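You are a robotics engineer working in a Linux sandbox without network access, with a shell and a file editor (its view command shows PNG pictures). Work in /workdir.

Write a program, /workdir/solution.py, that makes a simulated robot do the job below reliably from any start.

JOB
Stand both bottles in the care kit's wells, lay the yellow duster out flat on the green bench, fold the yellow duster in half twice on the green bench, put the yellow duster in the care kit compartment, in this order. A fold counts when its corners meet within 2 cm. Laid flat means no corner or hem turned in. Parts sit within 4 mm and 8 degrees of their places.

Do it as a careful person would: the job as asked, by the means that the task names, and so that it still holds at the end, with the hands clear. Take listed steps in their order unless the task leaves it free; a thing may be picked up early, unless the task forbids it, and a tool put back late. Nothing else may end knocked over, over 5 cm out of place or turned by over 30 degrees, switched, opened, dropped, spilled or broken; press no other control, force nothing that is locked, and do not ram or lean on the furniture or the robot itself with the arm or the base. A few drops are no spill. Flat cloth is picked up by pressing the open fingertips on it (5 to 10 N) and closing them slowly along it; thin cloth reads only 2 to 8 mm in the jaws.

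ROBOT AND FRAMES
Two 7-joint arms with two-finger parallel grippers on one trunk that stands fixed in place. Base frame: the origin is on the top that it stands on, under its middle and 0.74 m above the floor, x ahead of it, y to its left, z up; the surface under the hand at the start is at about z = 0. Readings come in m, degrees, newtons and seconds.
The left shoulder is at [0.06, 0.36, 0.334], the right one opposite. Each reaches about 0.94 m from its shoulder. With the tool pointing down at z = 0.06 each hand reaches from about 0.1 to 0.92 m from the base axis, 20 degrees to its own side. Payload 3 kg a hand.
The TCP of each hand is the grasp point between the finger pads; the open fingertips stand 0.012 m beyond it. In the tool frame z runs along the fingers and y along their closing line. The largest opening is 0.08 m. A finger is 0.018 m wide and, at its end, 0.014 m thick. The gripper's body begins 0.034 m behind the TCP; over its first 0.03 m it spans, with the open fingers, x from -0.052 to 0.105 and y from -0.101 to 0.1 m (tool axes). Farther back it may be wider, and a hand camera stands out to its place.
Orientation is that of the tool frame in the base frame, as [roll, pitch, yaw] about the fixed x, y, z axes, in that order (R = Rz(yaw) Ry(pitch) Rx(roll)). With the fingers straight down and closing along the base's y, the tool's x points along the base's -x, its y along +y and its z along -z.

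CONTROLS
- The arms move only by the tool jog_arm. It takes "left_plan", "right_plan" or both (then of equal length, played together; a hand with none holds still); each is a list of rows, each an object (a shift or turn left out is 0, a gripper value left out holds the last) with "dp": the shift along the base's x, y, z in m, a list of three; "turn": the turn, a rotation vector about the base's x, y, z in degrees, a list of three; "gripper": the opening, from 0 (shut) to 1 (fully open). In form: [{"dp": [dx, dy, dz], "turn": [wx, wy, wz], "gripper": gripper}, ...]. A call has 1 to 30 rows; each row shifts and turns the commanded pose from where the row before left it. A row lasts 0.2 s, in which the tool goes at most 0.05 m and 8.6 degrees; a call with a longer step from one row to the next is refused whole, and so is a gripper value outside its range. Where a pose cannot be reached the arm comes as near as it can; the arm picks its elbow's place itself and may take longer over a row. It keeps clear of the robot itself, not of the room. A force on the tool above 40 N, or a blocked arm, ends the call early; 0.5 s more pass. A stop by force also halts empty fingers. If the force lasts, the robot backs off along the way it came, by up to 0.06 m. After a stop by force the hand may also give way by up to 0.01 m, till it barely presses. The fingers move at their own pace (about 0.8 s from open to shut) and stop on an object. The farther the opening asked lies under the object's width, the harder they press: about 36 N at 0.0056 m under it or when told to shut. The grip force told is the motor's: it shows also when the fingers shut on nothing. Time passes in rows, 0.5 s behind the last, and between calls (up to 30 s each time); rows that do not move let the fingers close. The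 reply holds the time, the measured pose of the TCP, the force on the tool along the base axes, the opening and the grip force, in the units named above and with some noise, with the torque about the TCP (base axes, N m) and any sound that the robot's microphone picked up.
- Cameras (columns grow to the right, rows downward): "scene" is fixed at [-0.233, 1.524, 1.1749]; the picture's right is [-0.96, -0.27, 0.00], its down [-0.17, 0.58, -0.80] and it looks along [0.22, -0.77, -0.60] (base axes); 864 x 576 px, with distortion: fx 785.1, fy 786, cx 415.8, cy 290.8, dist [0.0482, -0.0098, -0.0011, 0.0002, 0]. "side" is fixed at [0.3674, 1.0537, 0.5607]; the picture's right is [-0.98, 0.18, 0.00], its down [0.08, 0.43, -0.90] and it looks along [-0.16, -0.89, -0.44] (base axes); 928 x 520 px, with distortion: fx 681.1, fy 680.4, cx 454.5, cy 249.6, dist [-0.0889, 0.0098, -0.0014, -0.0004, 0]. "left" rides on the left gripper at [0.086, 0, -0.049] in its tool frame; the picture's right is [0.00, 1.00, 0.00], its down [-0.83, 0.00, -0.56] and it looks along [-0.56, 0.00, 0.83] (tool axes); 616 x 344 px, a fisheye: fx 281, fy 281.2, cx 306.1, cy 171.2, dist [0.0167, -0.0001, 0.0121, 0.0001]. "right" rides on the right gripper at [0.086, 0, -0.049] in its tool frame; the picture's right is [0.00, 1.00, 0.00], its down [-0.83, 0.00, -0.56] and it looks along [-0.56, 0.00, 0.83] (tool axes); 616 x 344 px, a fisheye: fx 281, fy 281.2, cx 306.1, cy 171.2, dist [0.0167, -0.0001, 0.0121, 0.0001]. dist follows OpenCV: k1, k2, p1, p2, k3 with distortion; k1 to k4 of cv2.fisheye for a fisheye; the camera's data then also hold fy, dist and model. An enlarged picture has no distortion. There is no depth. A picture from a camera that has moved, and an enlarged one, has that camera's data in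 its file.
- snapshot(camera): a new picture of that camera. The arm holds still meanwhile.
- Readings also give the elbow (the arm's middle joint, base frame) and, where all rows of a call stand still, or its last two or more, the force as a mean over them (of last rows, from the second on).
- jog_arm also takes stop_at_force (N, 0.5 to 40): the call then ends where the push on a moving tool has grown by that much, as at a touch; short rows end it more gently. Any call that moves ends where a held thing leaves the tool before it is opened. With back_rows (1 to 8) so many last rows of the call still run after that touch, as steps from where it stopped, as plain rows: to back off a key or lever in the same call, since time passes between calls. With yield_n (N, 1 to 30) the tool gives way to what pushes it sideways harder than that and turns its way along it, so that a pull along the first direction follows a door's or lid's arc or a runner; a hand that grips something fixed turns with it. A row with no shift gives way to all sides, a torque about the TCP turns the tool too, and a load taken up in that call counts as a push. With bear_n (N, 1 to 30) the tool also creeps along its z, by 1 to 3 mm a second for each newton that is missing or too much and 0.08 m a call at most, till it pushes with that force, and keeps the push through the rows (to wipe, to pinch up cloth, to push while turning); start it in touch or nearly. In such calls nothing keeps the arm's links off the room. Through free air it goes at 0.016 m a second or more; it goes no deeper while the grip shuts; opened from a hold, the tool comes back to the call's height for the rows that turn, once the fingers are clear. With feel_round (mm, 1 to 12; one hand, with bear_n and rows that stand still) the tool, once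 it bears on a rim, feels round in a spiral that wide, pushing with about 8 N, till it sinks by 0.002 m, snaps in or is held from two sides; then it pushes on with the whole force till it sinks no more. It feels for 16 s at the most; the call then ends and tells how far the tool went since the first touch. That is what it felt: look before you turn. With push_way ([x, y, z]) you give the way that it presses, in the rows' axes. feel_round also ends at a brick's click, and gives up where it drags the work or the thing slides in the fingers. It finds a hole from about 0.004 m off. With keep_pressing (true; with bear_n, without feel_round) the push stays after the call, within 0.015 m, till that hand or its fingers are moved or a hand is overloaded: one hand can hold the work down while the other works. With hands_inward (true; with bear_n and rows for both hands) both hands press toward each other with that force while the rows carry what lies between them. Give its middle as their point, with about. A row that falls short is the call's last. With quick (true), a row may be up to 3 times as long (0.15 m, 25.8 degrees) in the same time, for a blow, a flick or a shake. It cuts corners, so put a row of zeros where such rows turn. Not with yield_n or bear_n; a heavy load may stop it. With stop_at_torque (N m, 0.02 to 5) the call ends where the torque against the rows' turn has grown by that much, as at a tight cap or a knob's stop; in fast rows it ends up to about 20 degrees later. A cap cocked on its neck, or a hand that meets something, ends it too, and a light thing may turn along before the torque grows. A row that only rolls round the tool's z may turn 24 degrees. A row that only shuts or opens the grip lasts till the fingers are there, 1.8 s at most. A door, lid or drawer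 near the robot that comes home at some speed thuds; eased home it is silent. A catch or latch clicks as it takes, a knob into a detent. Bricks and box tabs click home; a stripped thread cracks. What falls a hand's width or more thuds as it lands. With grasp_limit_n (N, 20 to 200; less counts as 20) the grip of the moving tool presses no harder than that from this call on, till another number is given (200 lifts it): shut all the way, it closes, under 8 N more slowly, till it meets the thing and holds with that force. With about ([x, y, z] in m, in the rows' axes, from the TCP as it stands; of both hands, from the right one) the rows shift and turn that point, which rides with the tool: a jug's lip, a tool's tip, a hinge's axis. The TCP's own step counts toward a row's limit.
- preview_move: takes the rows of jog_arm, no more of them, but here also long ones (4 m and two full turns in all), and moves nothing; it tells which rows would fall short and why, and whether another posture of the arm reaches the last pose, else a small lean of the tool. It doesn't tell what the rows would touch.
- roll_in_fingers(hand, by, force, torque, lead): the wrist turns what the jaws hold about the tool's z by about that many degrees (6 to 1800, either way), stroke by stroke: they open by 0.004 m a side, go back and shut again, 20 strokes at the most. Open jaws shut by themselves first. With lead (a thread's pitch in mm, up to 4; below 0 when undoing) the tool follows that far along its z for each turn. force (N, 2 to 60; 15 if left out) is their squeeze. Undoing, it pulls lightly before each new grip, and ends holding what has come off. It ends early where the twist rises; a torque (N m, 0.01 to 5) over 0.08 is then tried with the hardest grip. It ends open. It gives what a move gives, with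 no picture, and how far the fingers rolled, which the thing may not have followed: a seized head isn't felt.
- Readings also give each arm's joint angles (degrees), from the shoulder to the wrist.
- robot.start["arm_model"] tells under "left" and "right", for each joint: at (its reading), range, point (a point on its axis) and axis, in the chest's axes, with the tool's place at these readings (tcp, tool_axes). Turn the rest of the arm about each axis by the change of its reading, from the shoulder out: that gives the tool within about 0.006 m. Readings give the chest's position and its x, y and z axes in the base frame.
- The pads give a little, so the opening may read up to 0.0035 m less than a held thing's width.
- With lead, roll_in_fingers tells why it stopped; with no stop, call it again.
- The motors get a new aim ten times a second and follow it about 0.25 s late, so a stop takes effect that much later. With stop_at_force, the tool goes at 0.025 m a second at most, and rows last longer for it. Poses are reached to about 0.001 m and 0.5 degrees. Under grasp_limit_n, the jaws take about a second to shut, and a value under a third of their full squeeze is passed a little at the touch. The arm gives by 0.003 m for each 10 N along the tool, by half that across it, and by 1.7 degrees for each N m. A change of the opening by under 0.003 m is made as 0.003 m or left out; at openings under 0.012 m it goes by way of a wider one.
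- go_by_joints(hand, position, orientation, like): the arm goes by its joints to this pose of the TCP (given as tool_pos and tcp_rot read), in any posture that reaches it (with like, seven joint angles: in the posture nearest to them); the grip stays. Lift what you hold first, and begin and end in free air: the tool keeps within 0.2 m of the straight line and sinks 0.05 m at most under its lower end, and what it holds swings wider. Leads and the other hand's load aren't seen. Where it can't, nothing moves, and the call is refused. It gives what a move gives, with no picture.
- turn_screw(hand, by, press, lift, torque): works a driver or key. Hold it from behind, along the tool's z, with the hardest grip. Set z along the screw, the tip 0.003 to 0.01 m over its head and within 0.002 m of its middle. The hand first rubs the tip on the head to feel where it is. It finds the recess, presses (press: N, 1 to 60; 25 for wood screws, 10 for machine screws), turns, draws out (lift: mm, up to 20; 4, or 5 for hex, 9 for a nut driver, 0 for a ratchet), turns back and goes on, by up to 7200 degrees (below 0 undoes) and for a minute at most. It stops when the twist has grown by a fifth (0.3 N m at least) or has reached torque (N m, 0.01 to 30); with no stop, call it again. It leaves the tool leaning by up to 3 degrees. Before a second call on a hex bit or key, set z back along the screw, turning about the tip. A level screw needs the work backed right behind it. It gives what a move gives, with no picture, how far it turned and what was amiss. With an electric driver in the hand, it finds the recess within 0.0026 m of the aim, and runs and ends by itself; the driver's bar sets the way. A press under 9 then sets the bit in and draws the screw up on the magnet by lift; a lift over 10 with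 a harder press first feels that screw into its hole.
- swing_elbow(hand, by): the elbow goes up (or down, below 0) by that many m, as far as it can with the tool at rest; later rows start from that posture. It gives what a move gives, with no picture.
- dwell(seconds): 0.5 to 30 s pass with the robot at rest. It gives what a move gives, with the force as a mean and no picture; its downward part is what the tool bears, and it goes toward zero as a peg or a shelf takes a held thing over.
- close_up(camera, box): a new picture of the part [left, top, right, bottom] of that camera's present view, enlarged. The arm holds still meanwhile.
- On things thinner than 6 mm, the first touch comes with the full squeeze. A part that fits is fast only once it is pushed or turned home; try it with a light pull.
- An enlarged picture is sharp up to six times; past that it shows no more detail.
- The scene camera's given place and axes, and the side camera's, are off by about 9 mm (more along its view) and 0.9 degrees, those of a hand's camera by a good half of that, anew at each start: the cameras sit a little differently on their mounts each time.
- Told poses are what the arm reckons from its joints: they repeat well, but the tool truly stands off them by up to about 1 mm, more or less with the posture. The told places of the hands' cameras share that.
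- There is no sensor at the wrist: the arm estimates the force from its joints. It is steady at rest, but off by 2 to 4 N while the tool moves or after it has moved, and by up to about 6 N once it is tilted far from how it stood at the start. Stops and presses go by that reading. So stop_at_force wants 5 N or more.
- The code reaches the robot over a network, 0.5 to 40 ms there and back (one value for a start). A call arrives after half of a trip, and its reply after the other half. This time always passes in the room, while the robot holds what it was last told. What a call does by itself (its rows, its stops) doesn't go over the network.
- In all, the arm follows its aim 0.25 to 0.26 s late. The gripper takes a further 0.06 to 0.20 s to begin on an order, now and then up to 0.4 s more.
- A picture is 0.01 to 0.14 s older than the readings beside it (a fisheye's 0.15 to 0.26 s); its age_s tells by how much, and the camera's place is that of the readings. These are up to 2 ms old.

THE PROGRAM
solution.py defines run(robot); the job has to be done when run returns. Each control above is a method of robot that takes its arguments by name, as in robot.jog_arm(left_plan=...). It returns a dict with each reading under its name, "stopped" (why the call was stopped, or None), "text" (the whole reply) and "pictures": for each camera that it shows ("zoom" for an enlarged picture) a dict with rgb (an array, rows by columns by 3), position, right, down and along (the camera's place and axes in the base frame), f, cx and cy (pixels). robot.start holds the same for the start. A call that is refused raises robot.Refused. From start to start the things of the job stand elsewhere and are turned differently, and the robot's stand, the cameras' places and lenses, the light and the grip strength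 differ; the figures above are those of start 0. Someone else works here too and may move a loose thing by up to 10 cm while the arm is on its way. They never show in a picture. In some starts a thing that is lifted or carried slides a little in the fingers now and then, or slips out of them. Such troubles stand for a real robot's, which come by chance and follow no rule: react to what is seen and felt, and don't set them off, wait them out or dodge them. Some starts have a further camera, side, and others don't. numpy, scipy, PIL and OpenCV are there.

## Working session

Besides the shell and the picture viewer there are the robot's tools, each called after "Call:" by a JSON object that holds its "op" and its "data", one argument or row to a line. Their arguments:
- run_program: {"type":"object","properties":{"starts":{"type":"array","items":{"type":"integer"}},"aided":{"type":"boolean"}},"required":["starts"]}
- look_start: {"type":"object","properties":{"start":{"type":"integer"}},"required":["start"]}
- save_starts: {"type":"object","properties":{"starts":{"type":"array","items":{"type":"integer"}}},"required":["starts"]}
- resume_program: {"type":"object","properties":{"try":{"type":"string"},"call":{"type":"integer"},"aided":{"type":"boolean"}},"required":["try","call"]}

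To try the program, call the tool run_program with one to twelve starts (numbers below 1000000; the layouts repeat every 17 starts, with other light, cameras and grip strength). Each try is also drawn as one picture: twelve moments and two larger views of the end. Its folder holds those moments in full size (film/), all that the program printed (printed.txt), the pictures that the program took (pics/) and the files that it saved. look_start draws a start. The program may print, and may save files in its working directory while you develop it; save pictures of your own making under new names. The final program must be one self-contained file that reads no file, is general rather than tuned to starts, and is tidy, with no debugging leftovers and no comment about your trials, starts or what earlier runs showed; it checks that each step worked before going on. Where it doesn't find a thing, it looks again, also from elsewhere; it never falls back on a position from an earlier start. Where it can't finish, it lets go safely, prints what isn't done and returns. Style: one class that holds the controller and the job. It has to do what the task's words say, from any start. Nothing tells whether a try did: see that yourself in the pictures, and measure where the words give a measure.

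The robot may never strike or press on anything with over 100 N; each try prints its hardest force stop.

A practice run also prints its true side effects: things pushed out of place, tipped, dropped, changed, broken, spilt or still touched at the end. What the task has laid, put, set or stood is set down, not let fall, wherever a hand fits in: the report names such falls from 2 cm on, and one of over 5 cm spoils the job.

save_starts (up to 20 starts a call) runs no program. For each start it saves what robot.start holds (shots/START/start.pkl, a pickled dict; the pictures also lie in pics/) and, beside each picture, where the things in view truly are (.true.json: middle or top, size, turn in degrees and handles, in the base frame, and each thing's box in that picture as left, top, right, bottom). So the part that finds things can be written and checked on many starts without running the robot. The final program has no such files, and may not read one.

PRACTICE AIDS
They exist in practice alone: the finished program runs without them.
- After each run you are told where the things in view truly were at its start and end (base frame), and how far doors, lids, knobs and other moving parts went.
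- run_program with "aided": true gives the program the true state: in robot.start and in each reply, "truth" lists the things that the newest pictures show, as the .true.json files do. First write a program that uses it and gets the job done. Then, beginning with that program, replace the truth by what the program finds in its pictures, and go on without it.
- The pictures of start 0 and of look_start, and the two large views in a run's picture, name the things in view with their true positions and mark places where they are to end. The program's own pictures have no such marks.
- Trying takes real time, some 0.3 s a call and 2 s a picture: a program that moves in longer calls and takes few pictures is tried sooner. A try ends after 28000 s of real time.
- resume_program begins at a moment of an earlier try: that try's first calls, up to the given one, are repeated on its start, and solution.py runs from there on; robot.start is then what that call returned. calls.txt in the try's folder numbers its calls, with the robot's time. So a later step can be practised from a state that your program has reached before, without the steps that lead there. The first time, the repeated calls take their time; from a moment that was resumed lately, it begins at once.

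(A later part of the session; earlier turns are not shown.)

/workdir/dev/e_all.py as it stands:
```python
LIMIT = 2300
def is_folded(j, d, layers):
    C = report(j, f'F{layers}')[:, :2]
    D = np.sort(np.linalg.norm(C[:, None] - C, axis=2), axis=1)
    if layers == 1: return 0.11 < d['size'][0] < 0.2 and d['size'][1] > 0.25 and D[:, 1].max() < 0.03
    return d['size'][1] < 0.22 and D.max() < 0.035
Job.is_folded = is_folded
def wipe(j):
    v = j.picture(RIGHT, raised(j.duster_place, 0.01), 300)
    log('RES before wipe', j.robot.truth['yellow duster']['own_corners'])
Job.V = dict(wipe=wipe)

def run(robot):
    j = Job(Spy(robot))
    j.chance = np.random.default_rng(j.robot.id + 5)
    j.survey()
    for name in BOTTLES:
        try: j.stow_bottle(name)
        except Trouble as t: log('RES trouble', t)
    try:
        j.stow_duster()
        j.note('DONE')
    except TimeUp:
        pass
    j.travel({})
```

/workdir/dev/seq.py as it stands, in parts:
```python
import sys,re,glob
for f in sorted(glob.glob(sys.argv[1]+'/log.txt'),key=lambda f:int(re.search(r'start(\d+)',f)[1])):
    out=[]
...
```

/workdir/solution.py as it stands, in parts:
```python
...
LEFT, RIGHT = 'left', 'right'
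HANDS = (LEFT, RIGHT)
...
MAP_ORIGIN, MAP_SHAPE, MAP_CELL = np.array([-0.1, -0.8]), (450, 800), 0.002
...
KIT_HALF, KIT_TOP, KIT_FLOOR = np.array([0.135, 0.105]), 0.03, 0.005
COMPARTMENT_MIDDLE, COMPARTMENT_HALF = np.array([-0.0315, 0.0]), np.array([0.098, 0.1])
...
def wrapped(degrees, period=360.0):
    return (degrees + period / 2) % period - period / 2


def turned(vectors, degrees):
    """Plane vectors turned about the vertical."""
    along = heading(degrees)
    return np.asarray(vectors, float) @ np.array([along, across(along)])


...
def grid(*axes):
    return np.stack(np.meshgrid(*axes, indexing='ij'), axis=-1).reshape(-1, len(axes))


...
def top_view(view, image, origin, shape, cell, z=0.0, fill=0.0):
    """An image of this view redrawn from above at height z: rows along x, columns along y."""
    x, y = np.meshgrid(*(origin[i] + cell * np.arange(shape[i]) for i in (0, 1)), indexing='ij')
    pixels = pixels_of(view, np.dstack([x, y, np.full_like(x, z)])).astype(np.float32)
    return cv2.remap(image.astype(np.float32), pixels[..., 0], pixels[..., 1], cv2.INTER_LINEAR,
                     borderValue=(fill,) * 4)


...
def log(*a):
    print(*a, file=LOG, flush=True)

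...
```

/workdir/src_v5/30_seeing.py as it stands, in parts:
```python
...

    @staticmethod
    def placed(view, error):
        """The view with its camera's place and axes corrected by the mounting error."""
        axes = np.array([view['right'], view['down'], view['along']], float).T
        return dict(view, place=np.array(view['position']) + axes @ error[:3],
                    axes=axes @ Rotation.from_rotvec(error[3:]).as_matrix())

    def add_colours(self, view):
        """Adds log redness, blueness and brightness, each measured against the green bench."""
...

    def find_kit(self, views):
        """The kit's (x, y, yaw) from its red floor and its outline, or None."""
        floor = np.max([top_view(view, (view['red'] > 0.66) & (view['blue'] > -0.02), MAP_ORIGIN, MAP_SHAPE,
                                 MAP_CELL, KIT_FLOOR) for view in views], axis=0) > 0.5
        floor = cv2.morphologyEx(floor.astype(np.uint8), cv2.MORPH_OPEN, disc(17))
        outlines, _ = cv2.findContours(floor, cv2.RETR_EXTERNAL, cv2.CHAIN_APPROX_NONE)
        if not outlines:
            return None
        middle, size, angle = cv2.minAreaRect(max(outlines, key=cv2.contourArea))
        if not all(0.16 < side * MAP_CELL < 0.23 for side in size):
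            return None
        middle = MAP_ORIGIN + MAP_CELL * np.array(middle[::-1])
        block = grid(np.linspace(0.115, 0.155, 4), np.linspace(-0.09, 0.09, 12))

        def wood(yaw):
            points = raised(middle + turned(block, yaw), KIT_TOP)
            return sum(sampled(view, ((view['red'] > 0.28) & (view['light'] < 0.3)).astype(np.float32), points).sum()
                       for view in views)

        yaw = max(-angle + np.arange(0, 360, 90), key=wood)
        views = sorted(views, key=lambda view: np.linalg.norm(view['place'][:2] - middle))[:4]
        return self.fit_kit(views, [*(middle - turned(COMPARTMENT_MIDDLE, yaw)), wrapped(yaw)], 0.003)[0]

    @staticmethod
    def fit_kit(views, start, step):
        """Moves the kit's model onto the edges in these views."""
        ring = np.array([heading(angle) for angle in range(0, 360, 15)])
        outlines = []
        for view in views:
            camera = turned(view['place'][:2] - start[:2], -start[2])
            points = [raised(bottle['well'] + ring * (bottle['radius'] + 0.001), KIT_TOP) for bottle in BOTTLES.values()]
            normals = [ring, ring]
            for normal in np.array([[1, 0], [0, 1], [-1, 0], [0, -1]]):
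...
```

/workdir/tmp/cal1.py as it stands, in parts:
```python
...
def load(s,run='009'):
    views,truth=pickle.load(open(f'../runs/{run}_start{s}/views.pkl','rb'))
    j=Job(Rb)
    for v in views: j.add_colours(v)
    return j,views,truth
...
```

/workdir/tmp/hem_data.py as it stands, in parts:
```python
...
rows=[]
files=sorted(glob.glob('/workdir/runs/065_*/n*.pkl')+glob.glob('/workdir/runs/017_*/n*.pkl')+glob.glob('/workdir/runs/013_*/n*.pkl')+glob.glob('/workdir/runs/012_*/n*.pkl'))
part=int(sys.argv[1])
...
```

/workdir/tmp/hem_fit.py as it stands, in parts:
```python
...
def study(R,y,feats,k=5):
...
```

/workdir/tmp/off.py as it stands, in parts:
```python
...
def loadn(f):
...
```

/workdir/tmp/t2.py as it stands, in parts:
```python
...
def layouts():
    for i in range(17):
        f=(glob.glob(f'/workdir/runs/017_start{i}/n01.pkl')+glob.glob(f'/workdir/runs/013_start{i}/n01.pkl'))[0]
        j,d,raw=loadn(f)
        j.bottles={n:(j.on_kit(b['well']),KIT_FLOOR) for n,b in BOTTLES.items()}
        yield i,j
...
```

View /workdir/tmp/a.png

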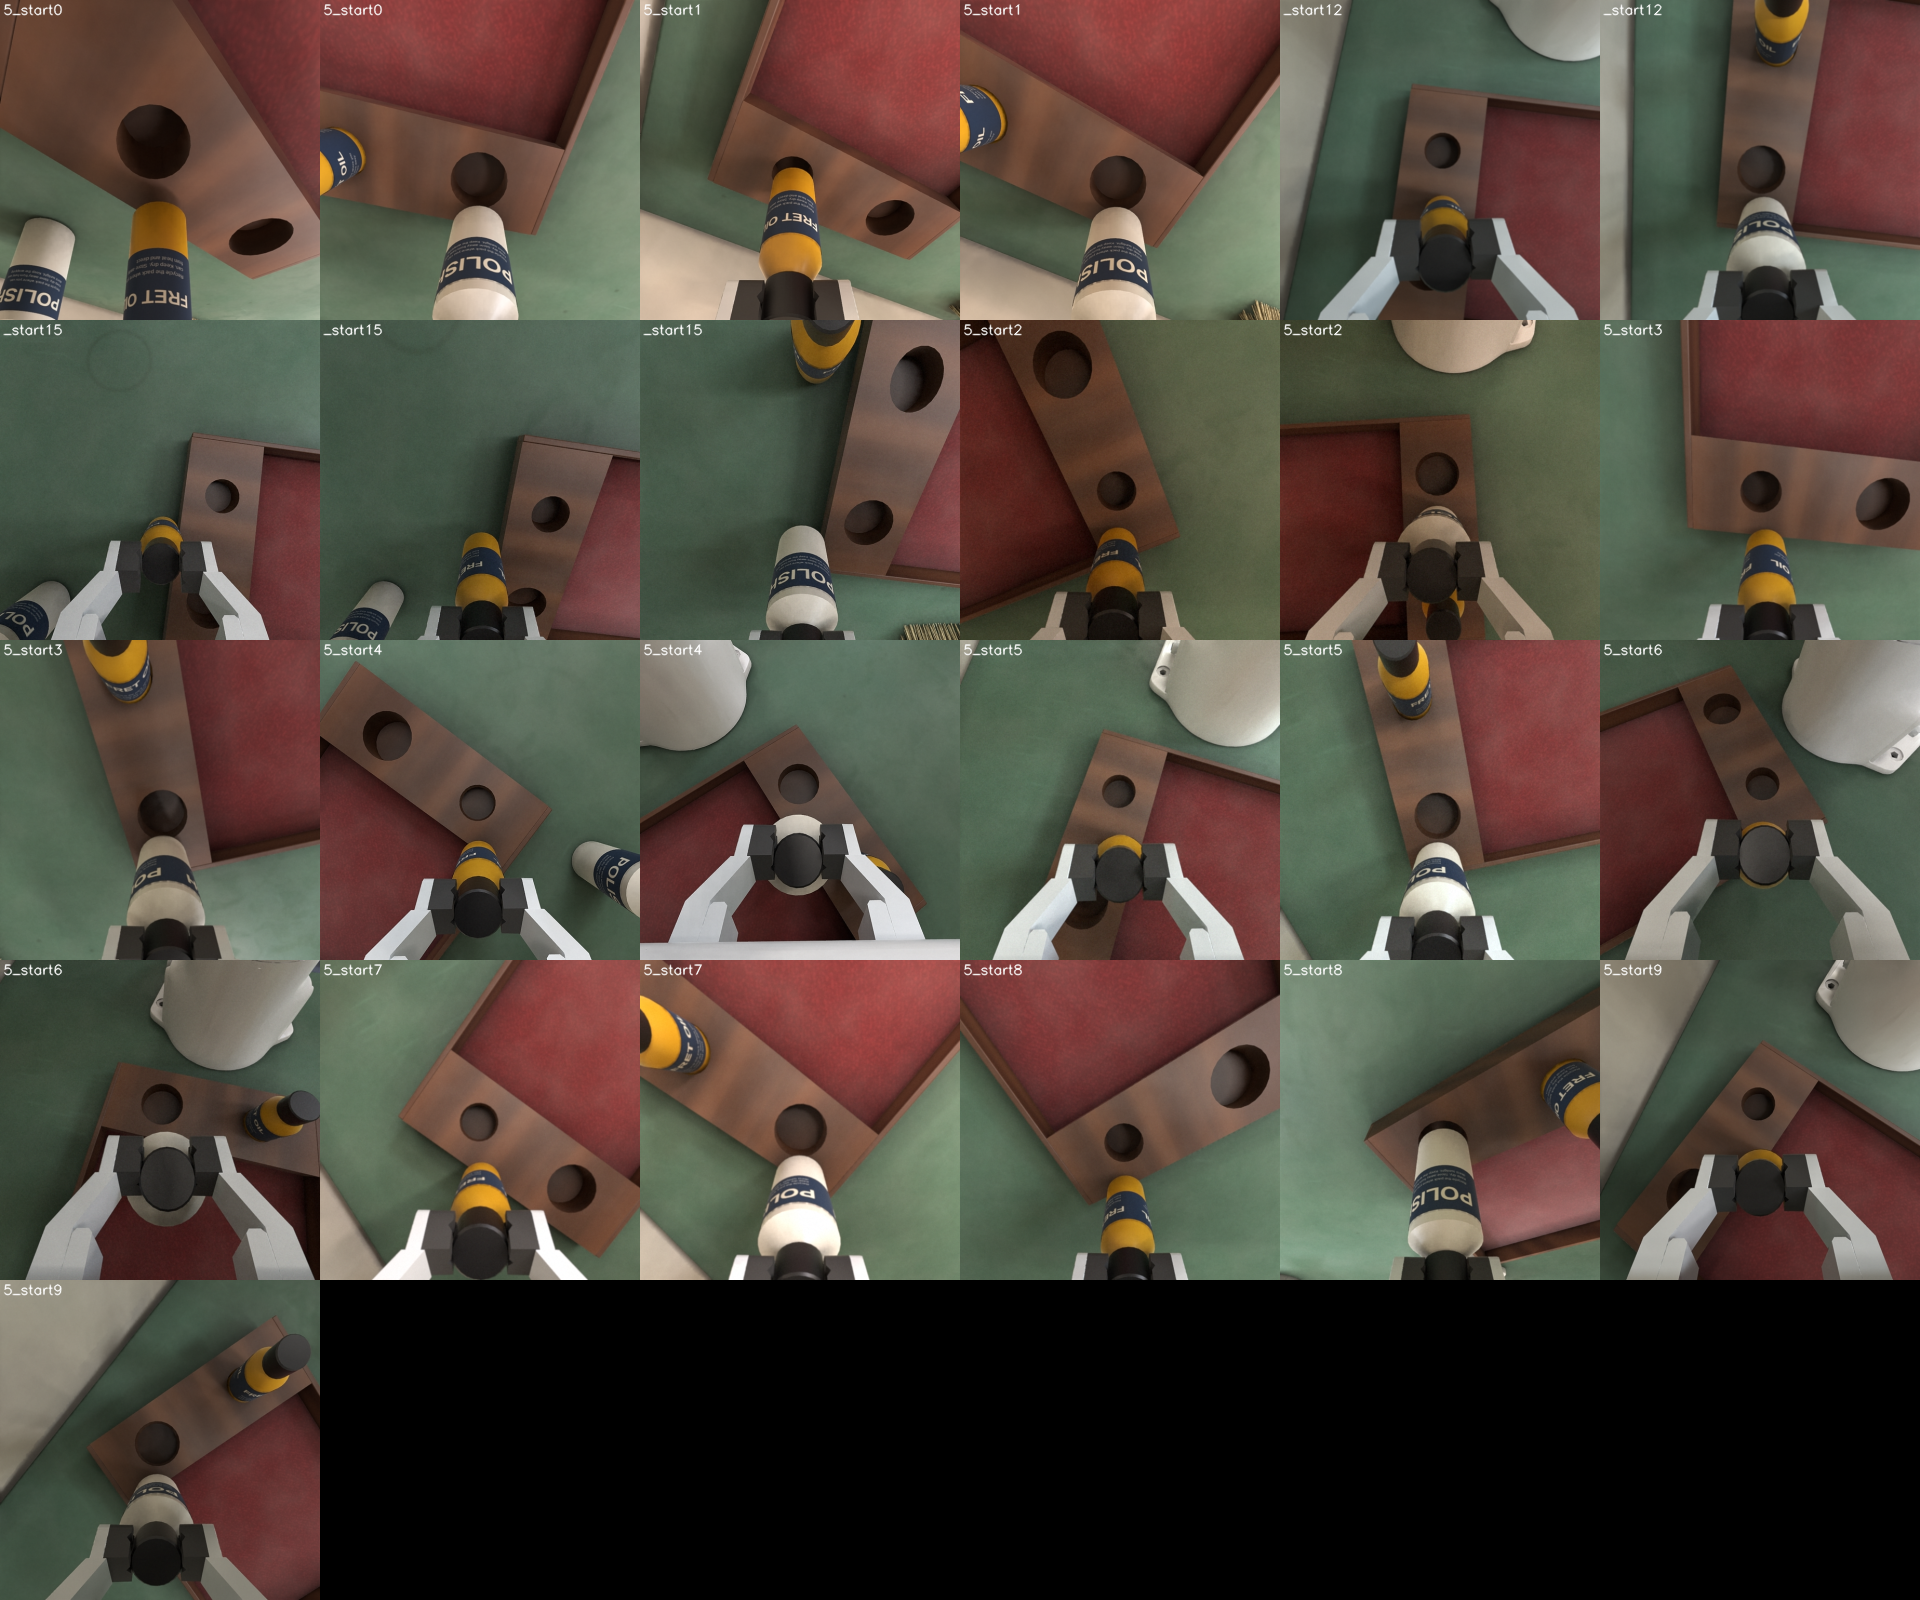

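```bash
cd /workdir && python3 - <<'EOF'
t=open('src/30_seeing.py').read()
a=t.index("    def find_kit(self, views):"); b=t.index("    @staticmethod\n    def fit_kit")
new='''    def find_kit(self, views):
        """The kit's (x, y, yaw) from its colours and then its edges, or None; once known, it is sought nearby."""
        cell, shape = 2 * MAP_CELL, np.array(MAP_SHAPE) // 2
        body, floor = np.zeros((2, *shape), np.float32)
        for view in views:
            red = (view['red'] > 0.6) & (view['blue'] > -0.02) & ~view['hidden']
            wood = (view['red'] > 0.28) & (view['light'] < 0.3) & ~view['yellow'] & ~view['hidden']
            levels = [top_view(view, 1.0 * (red | wood) - view['bench'], MAP_ORIGIN, shape, cell, z) for z in (0, KIT_TOP)]
            body += np.min(levels, axis=0)
            floor += top_view(view, red, MAP_ORIGIN, shape, cell, KIT_TOP / 2)
        places = MAP_ORIGIN + cell * grid(*map(np.arange, shape)).reshape(*shape, 2)
        offsets = cell * grid(*[np.arange(-50, 51)] * 2).reshape(101, 101, 2)
        yaws, away = np.arange(0.0, 360, 3), np.zeros(shape)
        if self.kit is not None:
            yaws, away = self.kit[2] + np.arange(-39.0, 40, 3), np.linalg.norm(places - self.kit[:2], axis=2)
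        found = []
        for yaw in yaws:
            local = turned(offsets, -yaw)
            outside = (np.abs(local) - KIT_HALF).max(axis=2)
            inside = np.all(np.abs(local - COMPARTMENT_MIDDLE) < COMPARTMENT_HALF, axis=2)
            kernels = (2.0 * (outside < 0) - (outside < 0.03), 2.0 * inside - (outside < 0))
            scores = sum(cv2.filter2D(np.clip(image, -1, 1), -1, kernel) for image, kernel in zip((body, floor), kernels))
            scores = scores * cell ** 2 - 0.01 * away - (away > 0.15)
            found.append((scores.max(), *places.reshape(-1, 2)[np.argmax(scores)], wrapped(yaw)))
        score, *kit = max(found)
        if score < (0.06 if self.kit is None else 0.008):
            return None
        views = sorted(views, key=lambda view: np.linalg.norm(view['place'][:2] - kit[:2]))[:4]
        log('   kit score', score, np.array(kit))
        return self.fit_kit(views, np.array(kit), 0.003)[0]

'''
open('src/30_seeing.py','w').write(t[:a]+new+t[b:])
EOF
dev/build.sh dev/e_all.py; cat > tmp/kitwide.py <<'EOF'
from off import *
import json,re
import solution
out=[]
solution.log=lambda *a: out.append(a[1]) if 'kit score' in a[0] else None
def view(j,f,hand):
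    v=json.load(open(f)); v['rgb']=cv2.imread(f[:-5]+'.png')[...,::-1].copy(); v['hand']=hand
    v=j.placed(v,j.camera_error[hand]); j.add_colours(v); v['hidden']=np.zeros(v['bench'].shape,bool); return v
for run in sorted(glob.glob('/workdir/runs/065_*')):
    j,D,d=loadn(run+'/n01.pkl')
    last=-1; pics=sorted(glob.glob(run+'/pics/*_zoom.json'))
    k0=j.kit; j.kit=None; t=time.time()
    kit=j.find_kit([view(j,pics[i],HANDS[i%2]) for i in range(8)])
    print(run[-8:],'survey',kit-k0,round(out[-1],3),round(time.time()-t,1),end=' | ')
    for l in open(run+'/log.txt'):
        if re.match(r'\s+#(\d+) close_up',l): last+=1
        if l.startswith('kit '):
            k=np.array([float(x) for x in l[l.index('[')+1:l.index(']')].split()])
            v=view(j,pics[last],RIGHT)
            j.kit=k+[0.05,-0.06,10]; kit=j.find_kit([v])
            print(None if kit is None else kit-k,round(out[-1],3),end=' ')
    print()
EOF
cd tmp; python3 kitwide.py
```

```text
1773 solution.py
5_start0 survey [ 0.001 -0.    -0.225] 0.123 1.3 | [0.   0.   0.04] 0.022 [ 0.  -0.   0.1] 0.036 
5_start1 survey [-0.001  0.001 -0.563] 0.124 1.4 | [ 0.  -0.   0.1] 0.047 [-0.    0.   -0.02] 0.036 
_start12 survey [-0.     0.002  0.571] 0.125 1.4 | [ 0.006 -0.003 -3.56 ] 0.05 [-0.   -0.   -0.02] 0.056 
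_start15 survey [-0.004  0.007  3.87 ] 0.124 1.5 | [ 0.016  0.056 -1.7  ] 0.037 [  0.036   0.044 -12.62 ] 0.042 [0.015 0.062 1.3  ] 0.029 
5_start2 survey [-0.001 -0.001 -0.571] 0.123 1.4 | [-0.   -0.   -0.08] 0.056 [-0.   -0.   -0.32] 0.056 
5_start3 survey [-0.001 -0.001  0.296] 0.123 1.4 | [0.   0.   0.04] 0.043 [-0.   -0.   -0.08] 0.046 
5_start4 survey [-0.001 -0.002 -0.517] 0.124 1.4 | [-0.    -0.001 -0.14 ] 0.058 [-0.001 -0.    -0.62 ] 0.048 
5_start5 survey [-0.    0.    0.41] 0.124 1.4 | [-0.  -0.  -0.2] 0.052 [ 0.   -0.   -0.02] 0.06 
5_start6 survey [-0.     0.002  0.071] 0.124 1.4 | [ 0.    0.   -0.08] 0.064 [0.  0.  0.1] 0.034 
5_start7 survey [ 0.001  0.001 -0.247] 0.126 1.4 | [ 0.    0.   -0.02] 0.061 [-0.    0.    0.16] 0.041 
5_start8 survey [ 0.    -0.     0.375] 0.124 1.3 | [0.   0.   0.04] 0.048 [-0.001 -0.003  3.64 ] 0.056 
5_start9 survey [-0.     0.003  0.505] 0.124 1.4 | [-0.    0.   -0.02] 0.051 [ 0.001  0.    -0.2  ] 0.062 
```

```bash
cd /workdir/tmp && cat >> hem_fit.py <<'EOF'
print('-----')
c2=lambda r:dict(angle=abs(r['angle']-90),blunt=r['blunt'],nearsum=np.log(sum(r['near'])+0.003),merit=r['merit'])
study(R,np.array([r['mate']<0.08 for r in R]),lambda r:dict(c2(r),length=abs(r['length']-0.29),edge=np.log(r['edge']+0.003)),5)
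R=[r for r in Q if r['side'] is None and min(r['runs'])>0.03]; study(R,np.array([r['dist']<0.025 for r in R]),c2,3)
EOF
python3 hem_fit.py 2>/dev/null | sed -n '/-----/,$p'
```

```text
-----

 793 0.5535939470365699
angle 0.282; blunt 0.395; nearsum 0.208; merit 0.754; length 0.415; edge 0.258; 
 ['nearsum'] 0.792 [-1.43] -3.04 [(-2, 775, 0.56), (-1, 651, 0.63), (0, 458, 0.75), (1, 276, 0.83), (2, 39, 0.85)]

 ['nearsum', 'angle'] 0.805 [-1.2  -0.04] -2.07 [(-2, 756, 0.57), (-1, 646, 0.63), (0, 452, 0.77), (1, 291, 0.84), (2, 65, 0.86)]

 ['nearsum', 'angle', 'blunt'] 0.817 [-1.1500e+00 -4.0000e-02 -2.2146e+02] -1.35 [(-2, 747, 0.58), (-1, 644, 0.64), (0, 451, 0.77), (1, 280, 0.87), (2, 78, 0.9)]

 ['nearsum', 'angle', 'blunt', 'edge'] 0.823 [-8.8000e-01 -4.0000e-02 -2.0538e+02 -5.6000e-01] -2.42 [(-2, 737, 0.59), (-1, 615, 0.67), (0, 452, 0.78), (1, 296, 0.86), (2, 93, 0.89)]

 ['nearsum', 'angle', 'blunt', 'edge', 'length'] 0.827 [-9.1000e-01 -4.0000e-02 -2.0448e+02 -5.5000e-01 -9.3100e+00] -2.19 [(-2, 735, 0.59), (-1, 611, 0.66), (0, 458, 0.78), (1, 290, 0.87), (2, 93, 0.89)]
[(-0.5, 646, 0.6), (0, 509, 0.69), (0.3, 434, 0.75)]

 789 0.4955640050697085
angle 0.307; blunt 0.491; nearsum 0.246; merit 0.698; 
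 ['nearsum'] 0.754 [-1.23] -2.66 [(-2, 780, 0.5), (-1, 651, 0.55), (0, 365, 0.7), (1, 163, 0.82), (2, 7, 1.0)]

 ['nearsum', 'angle'] 0.773 [-1.04 -0.04] -1.83 [(-2, 769, 0.5), (-1, 621, 0.56), (0, 374, 0.73), (1, 175, 0.82), (2, 8, 1.0)]

 ['nearsum', 'angle', 'blunt'] 0.775 [-1.090e+00 -4.000e-02  1.004e+02] -2.21 [(-2, 757, 0.51), (-1, 625, 0.57), (0, 375, 0.73), (1, 174, 0.83), (2, 9, 0.78)]
[(-0.5, 682, 0.52), (0, 502, 0.6), (0.3, 391, 0.67)]
```

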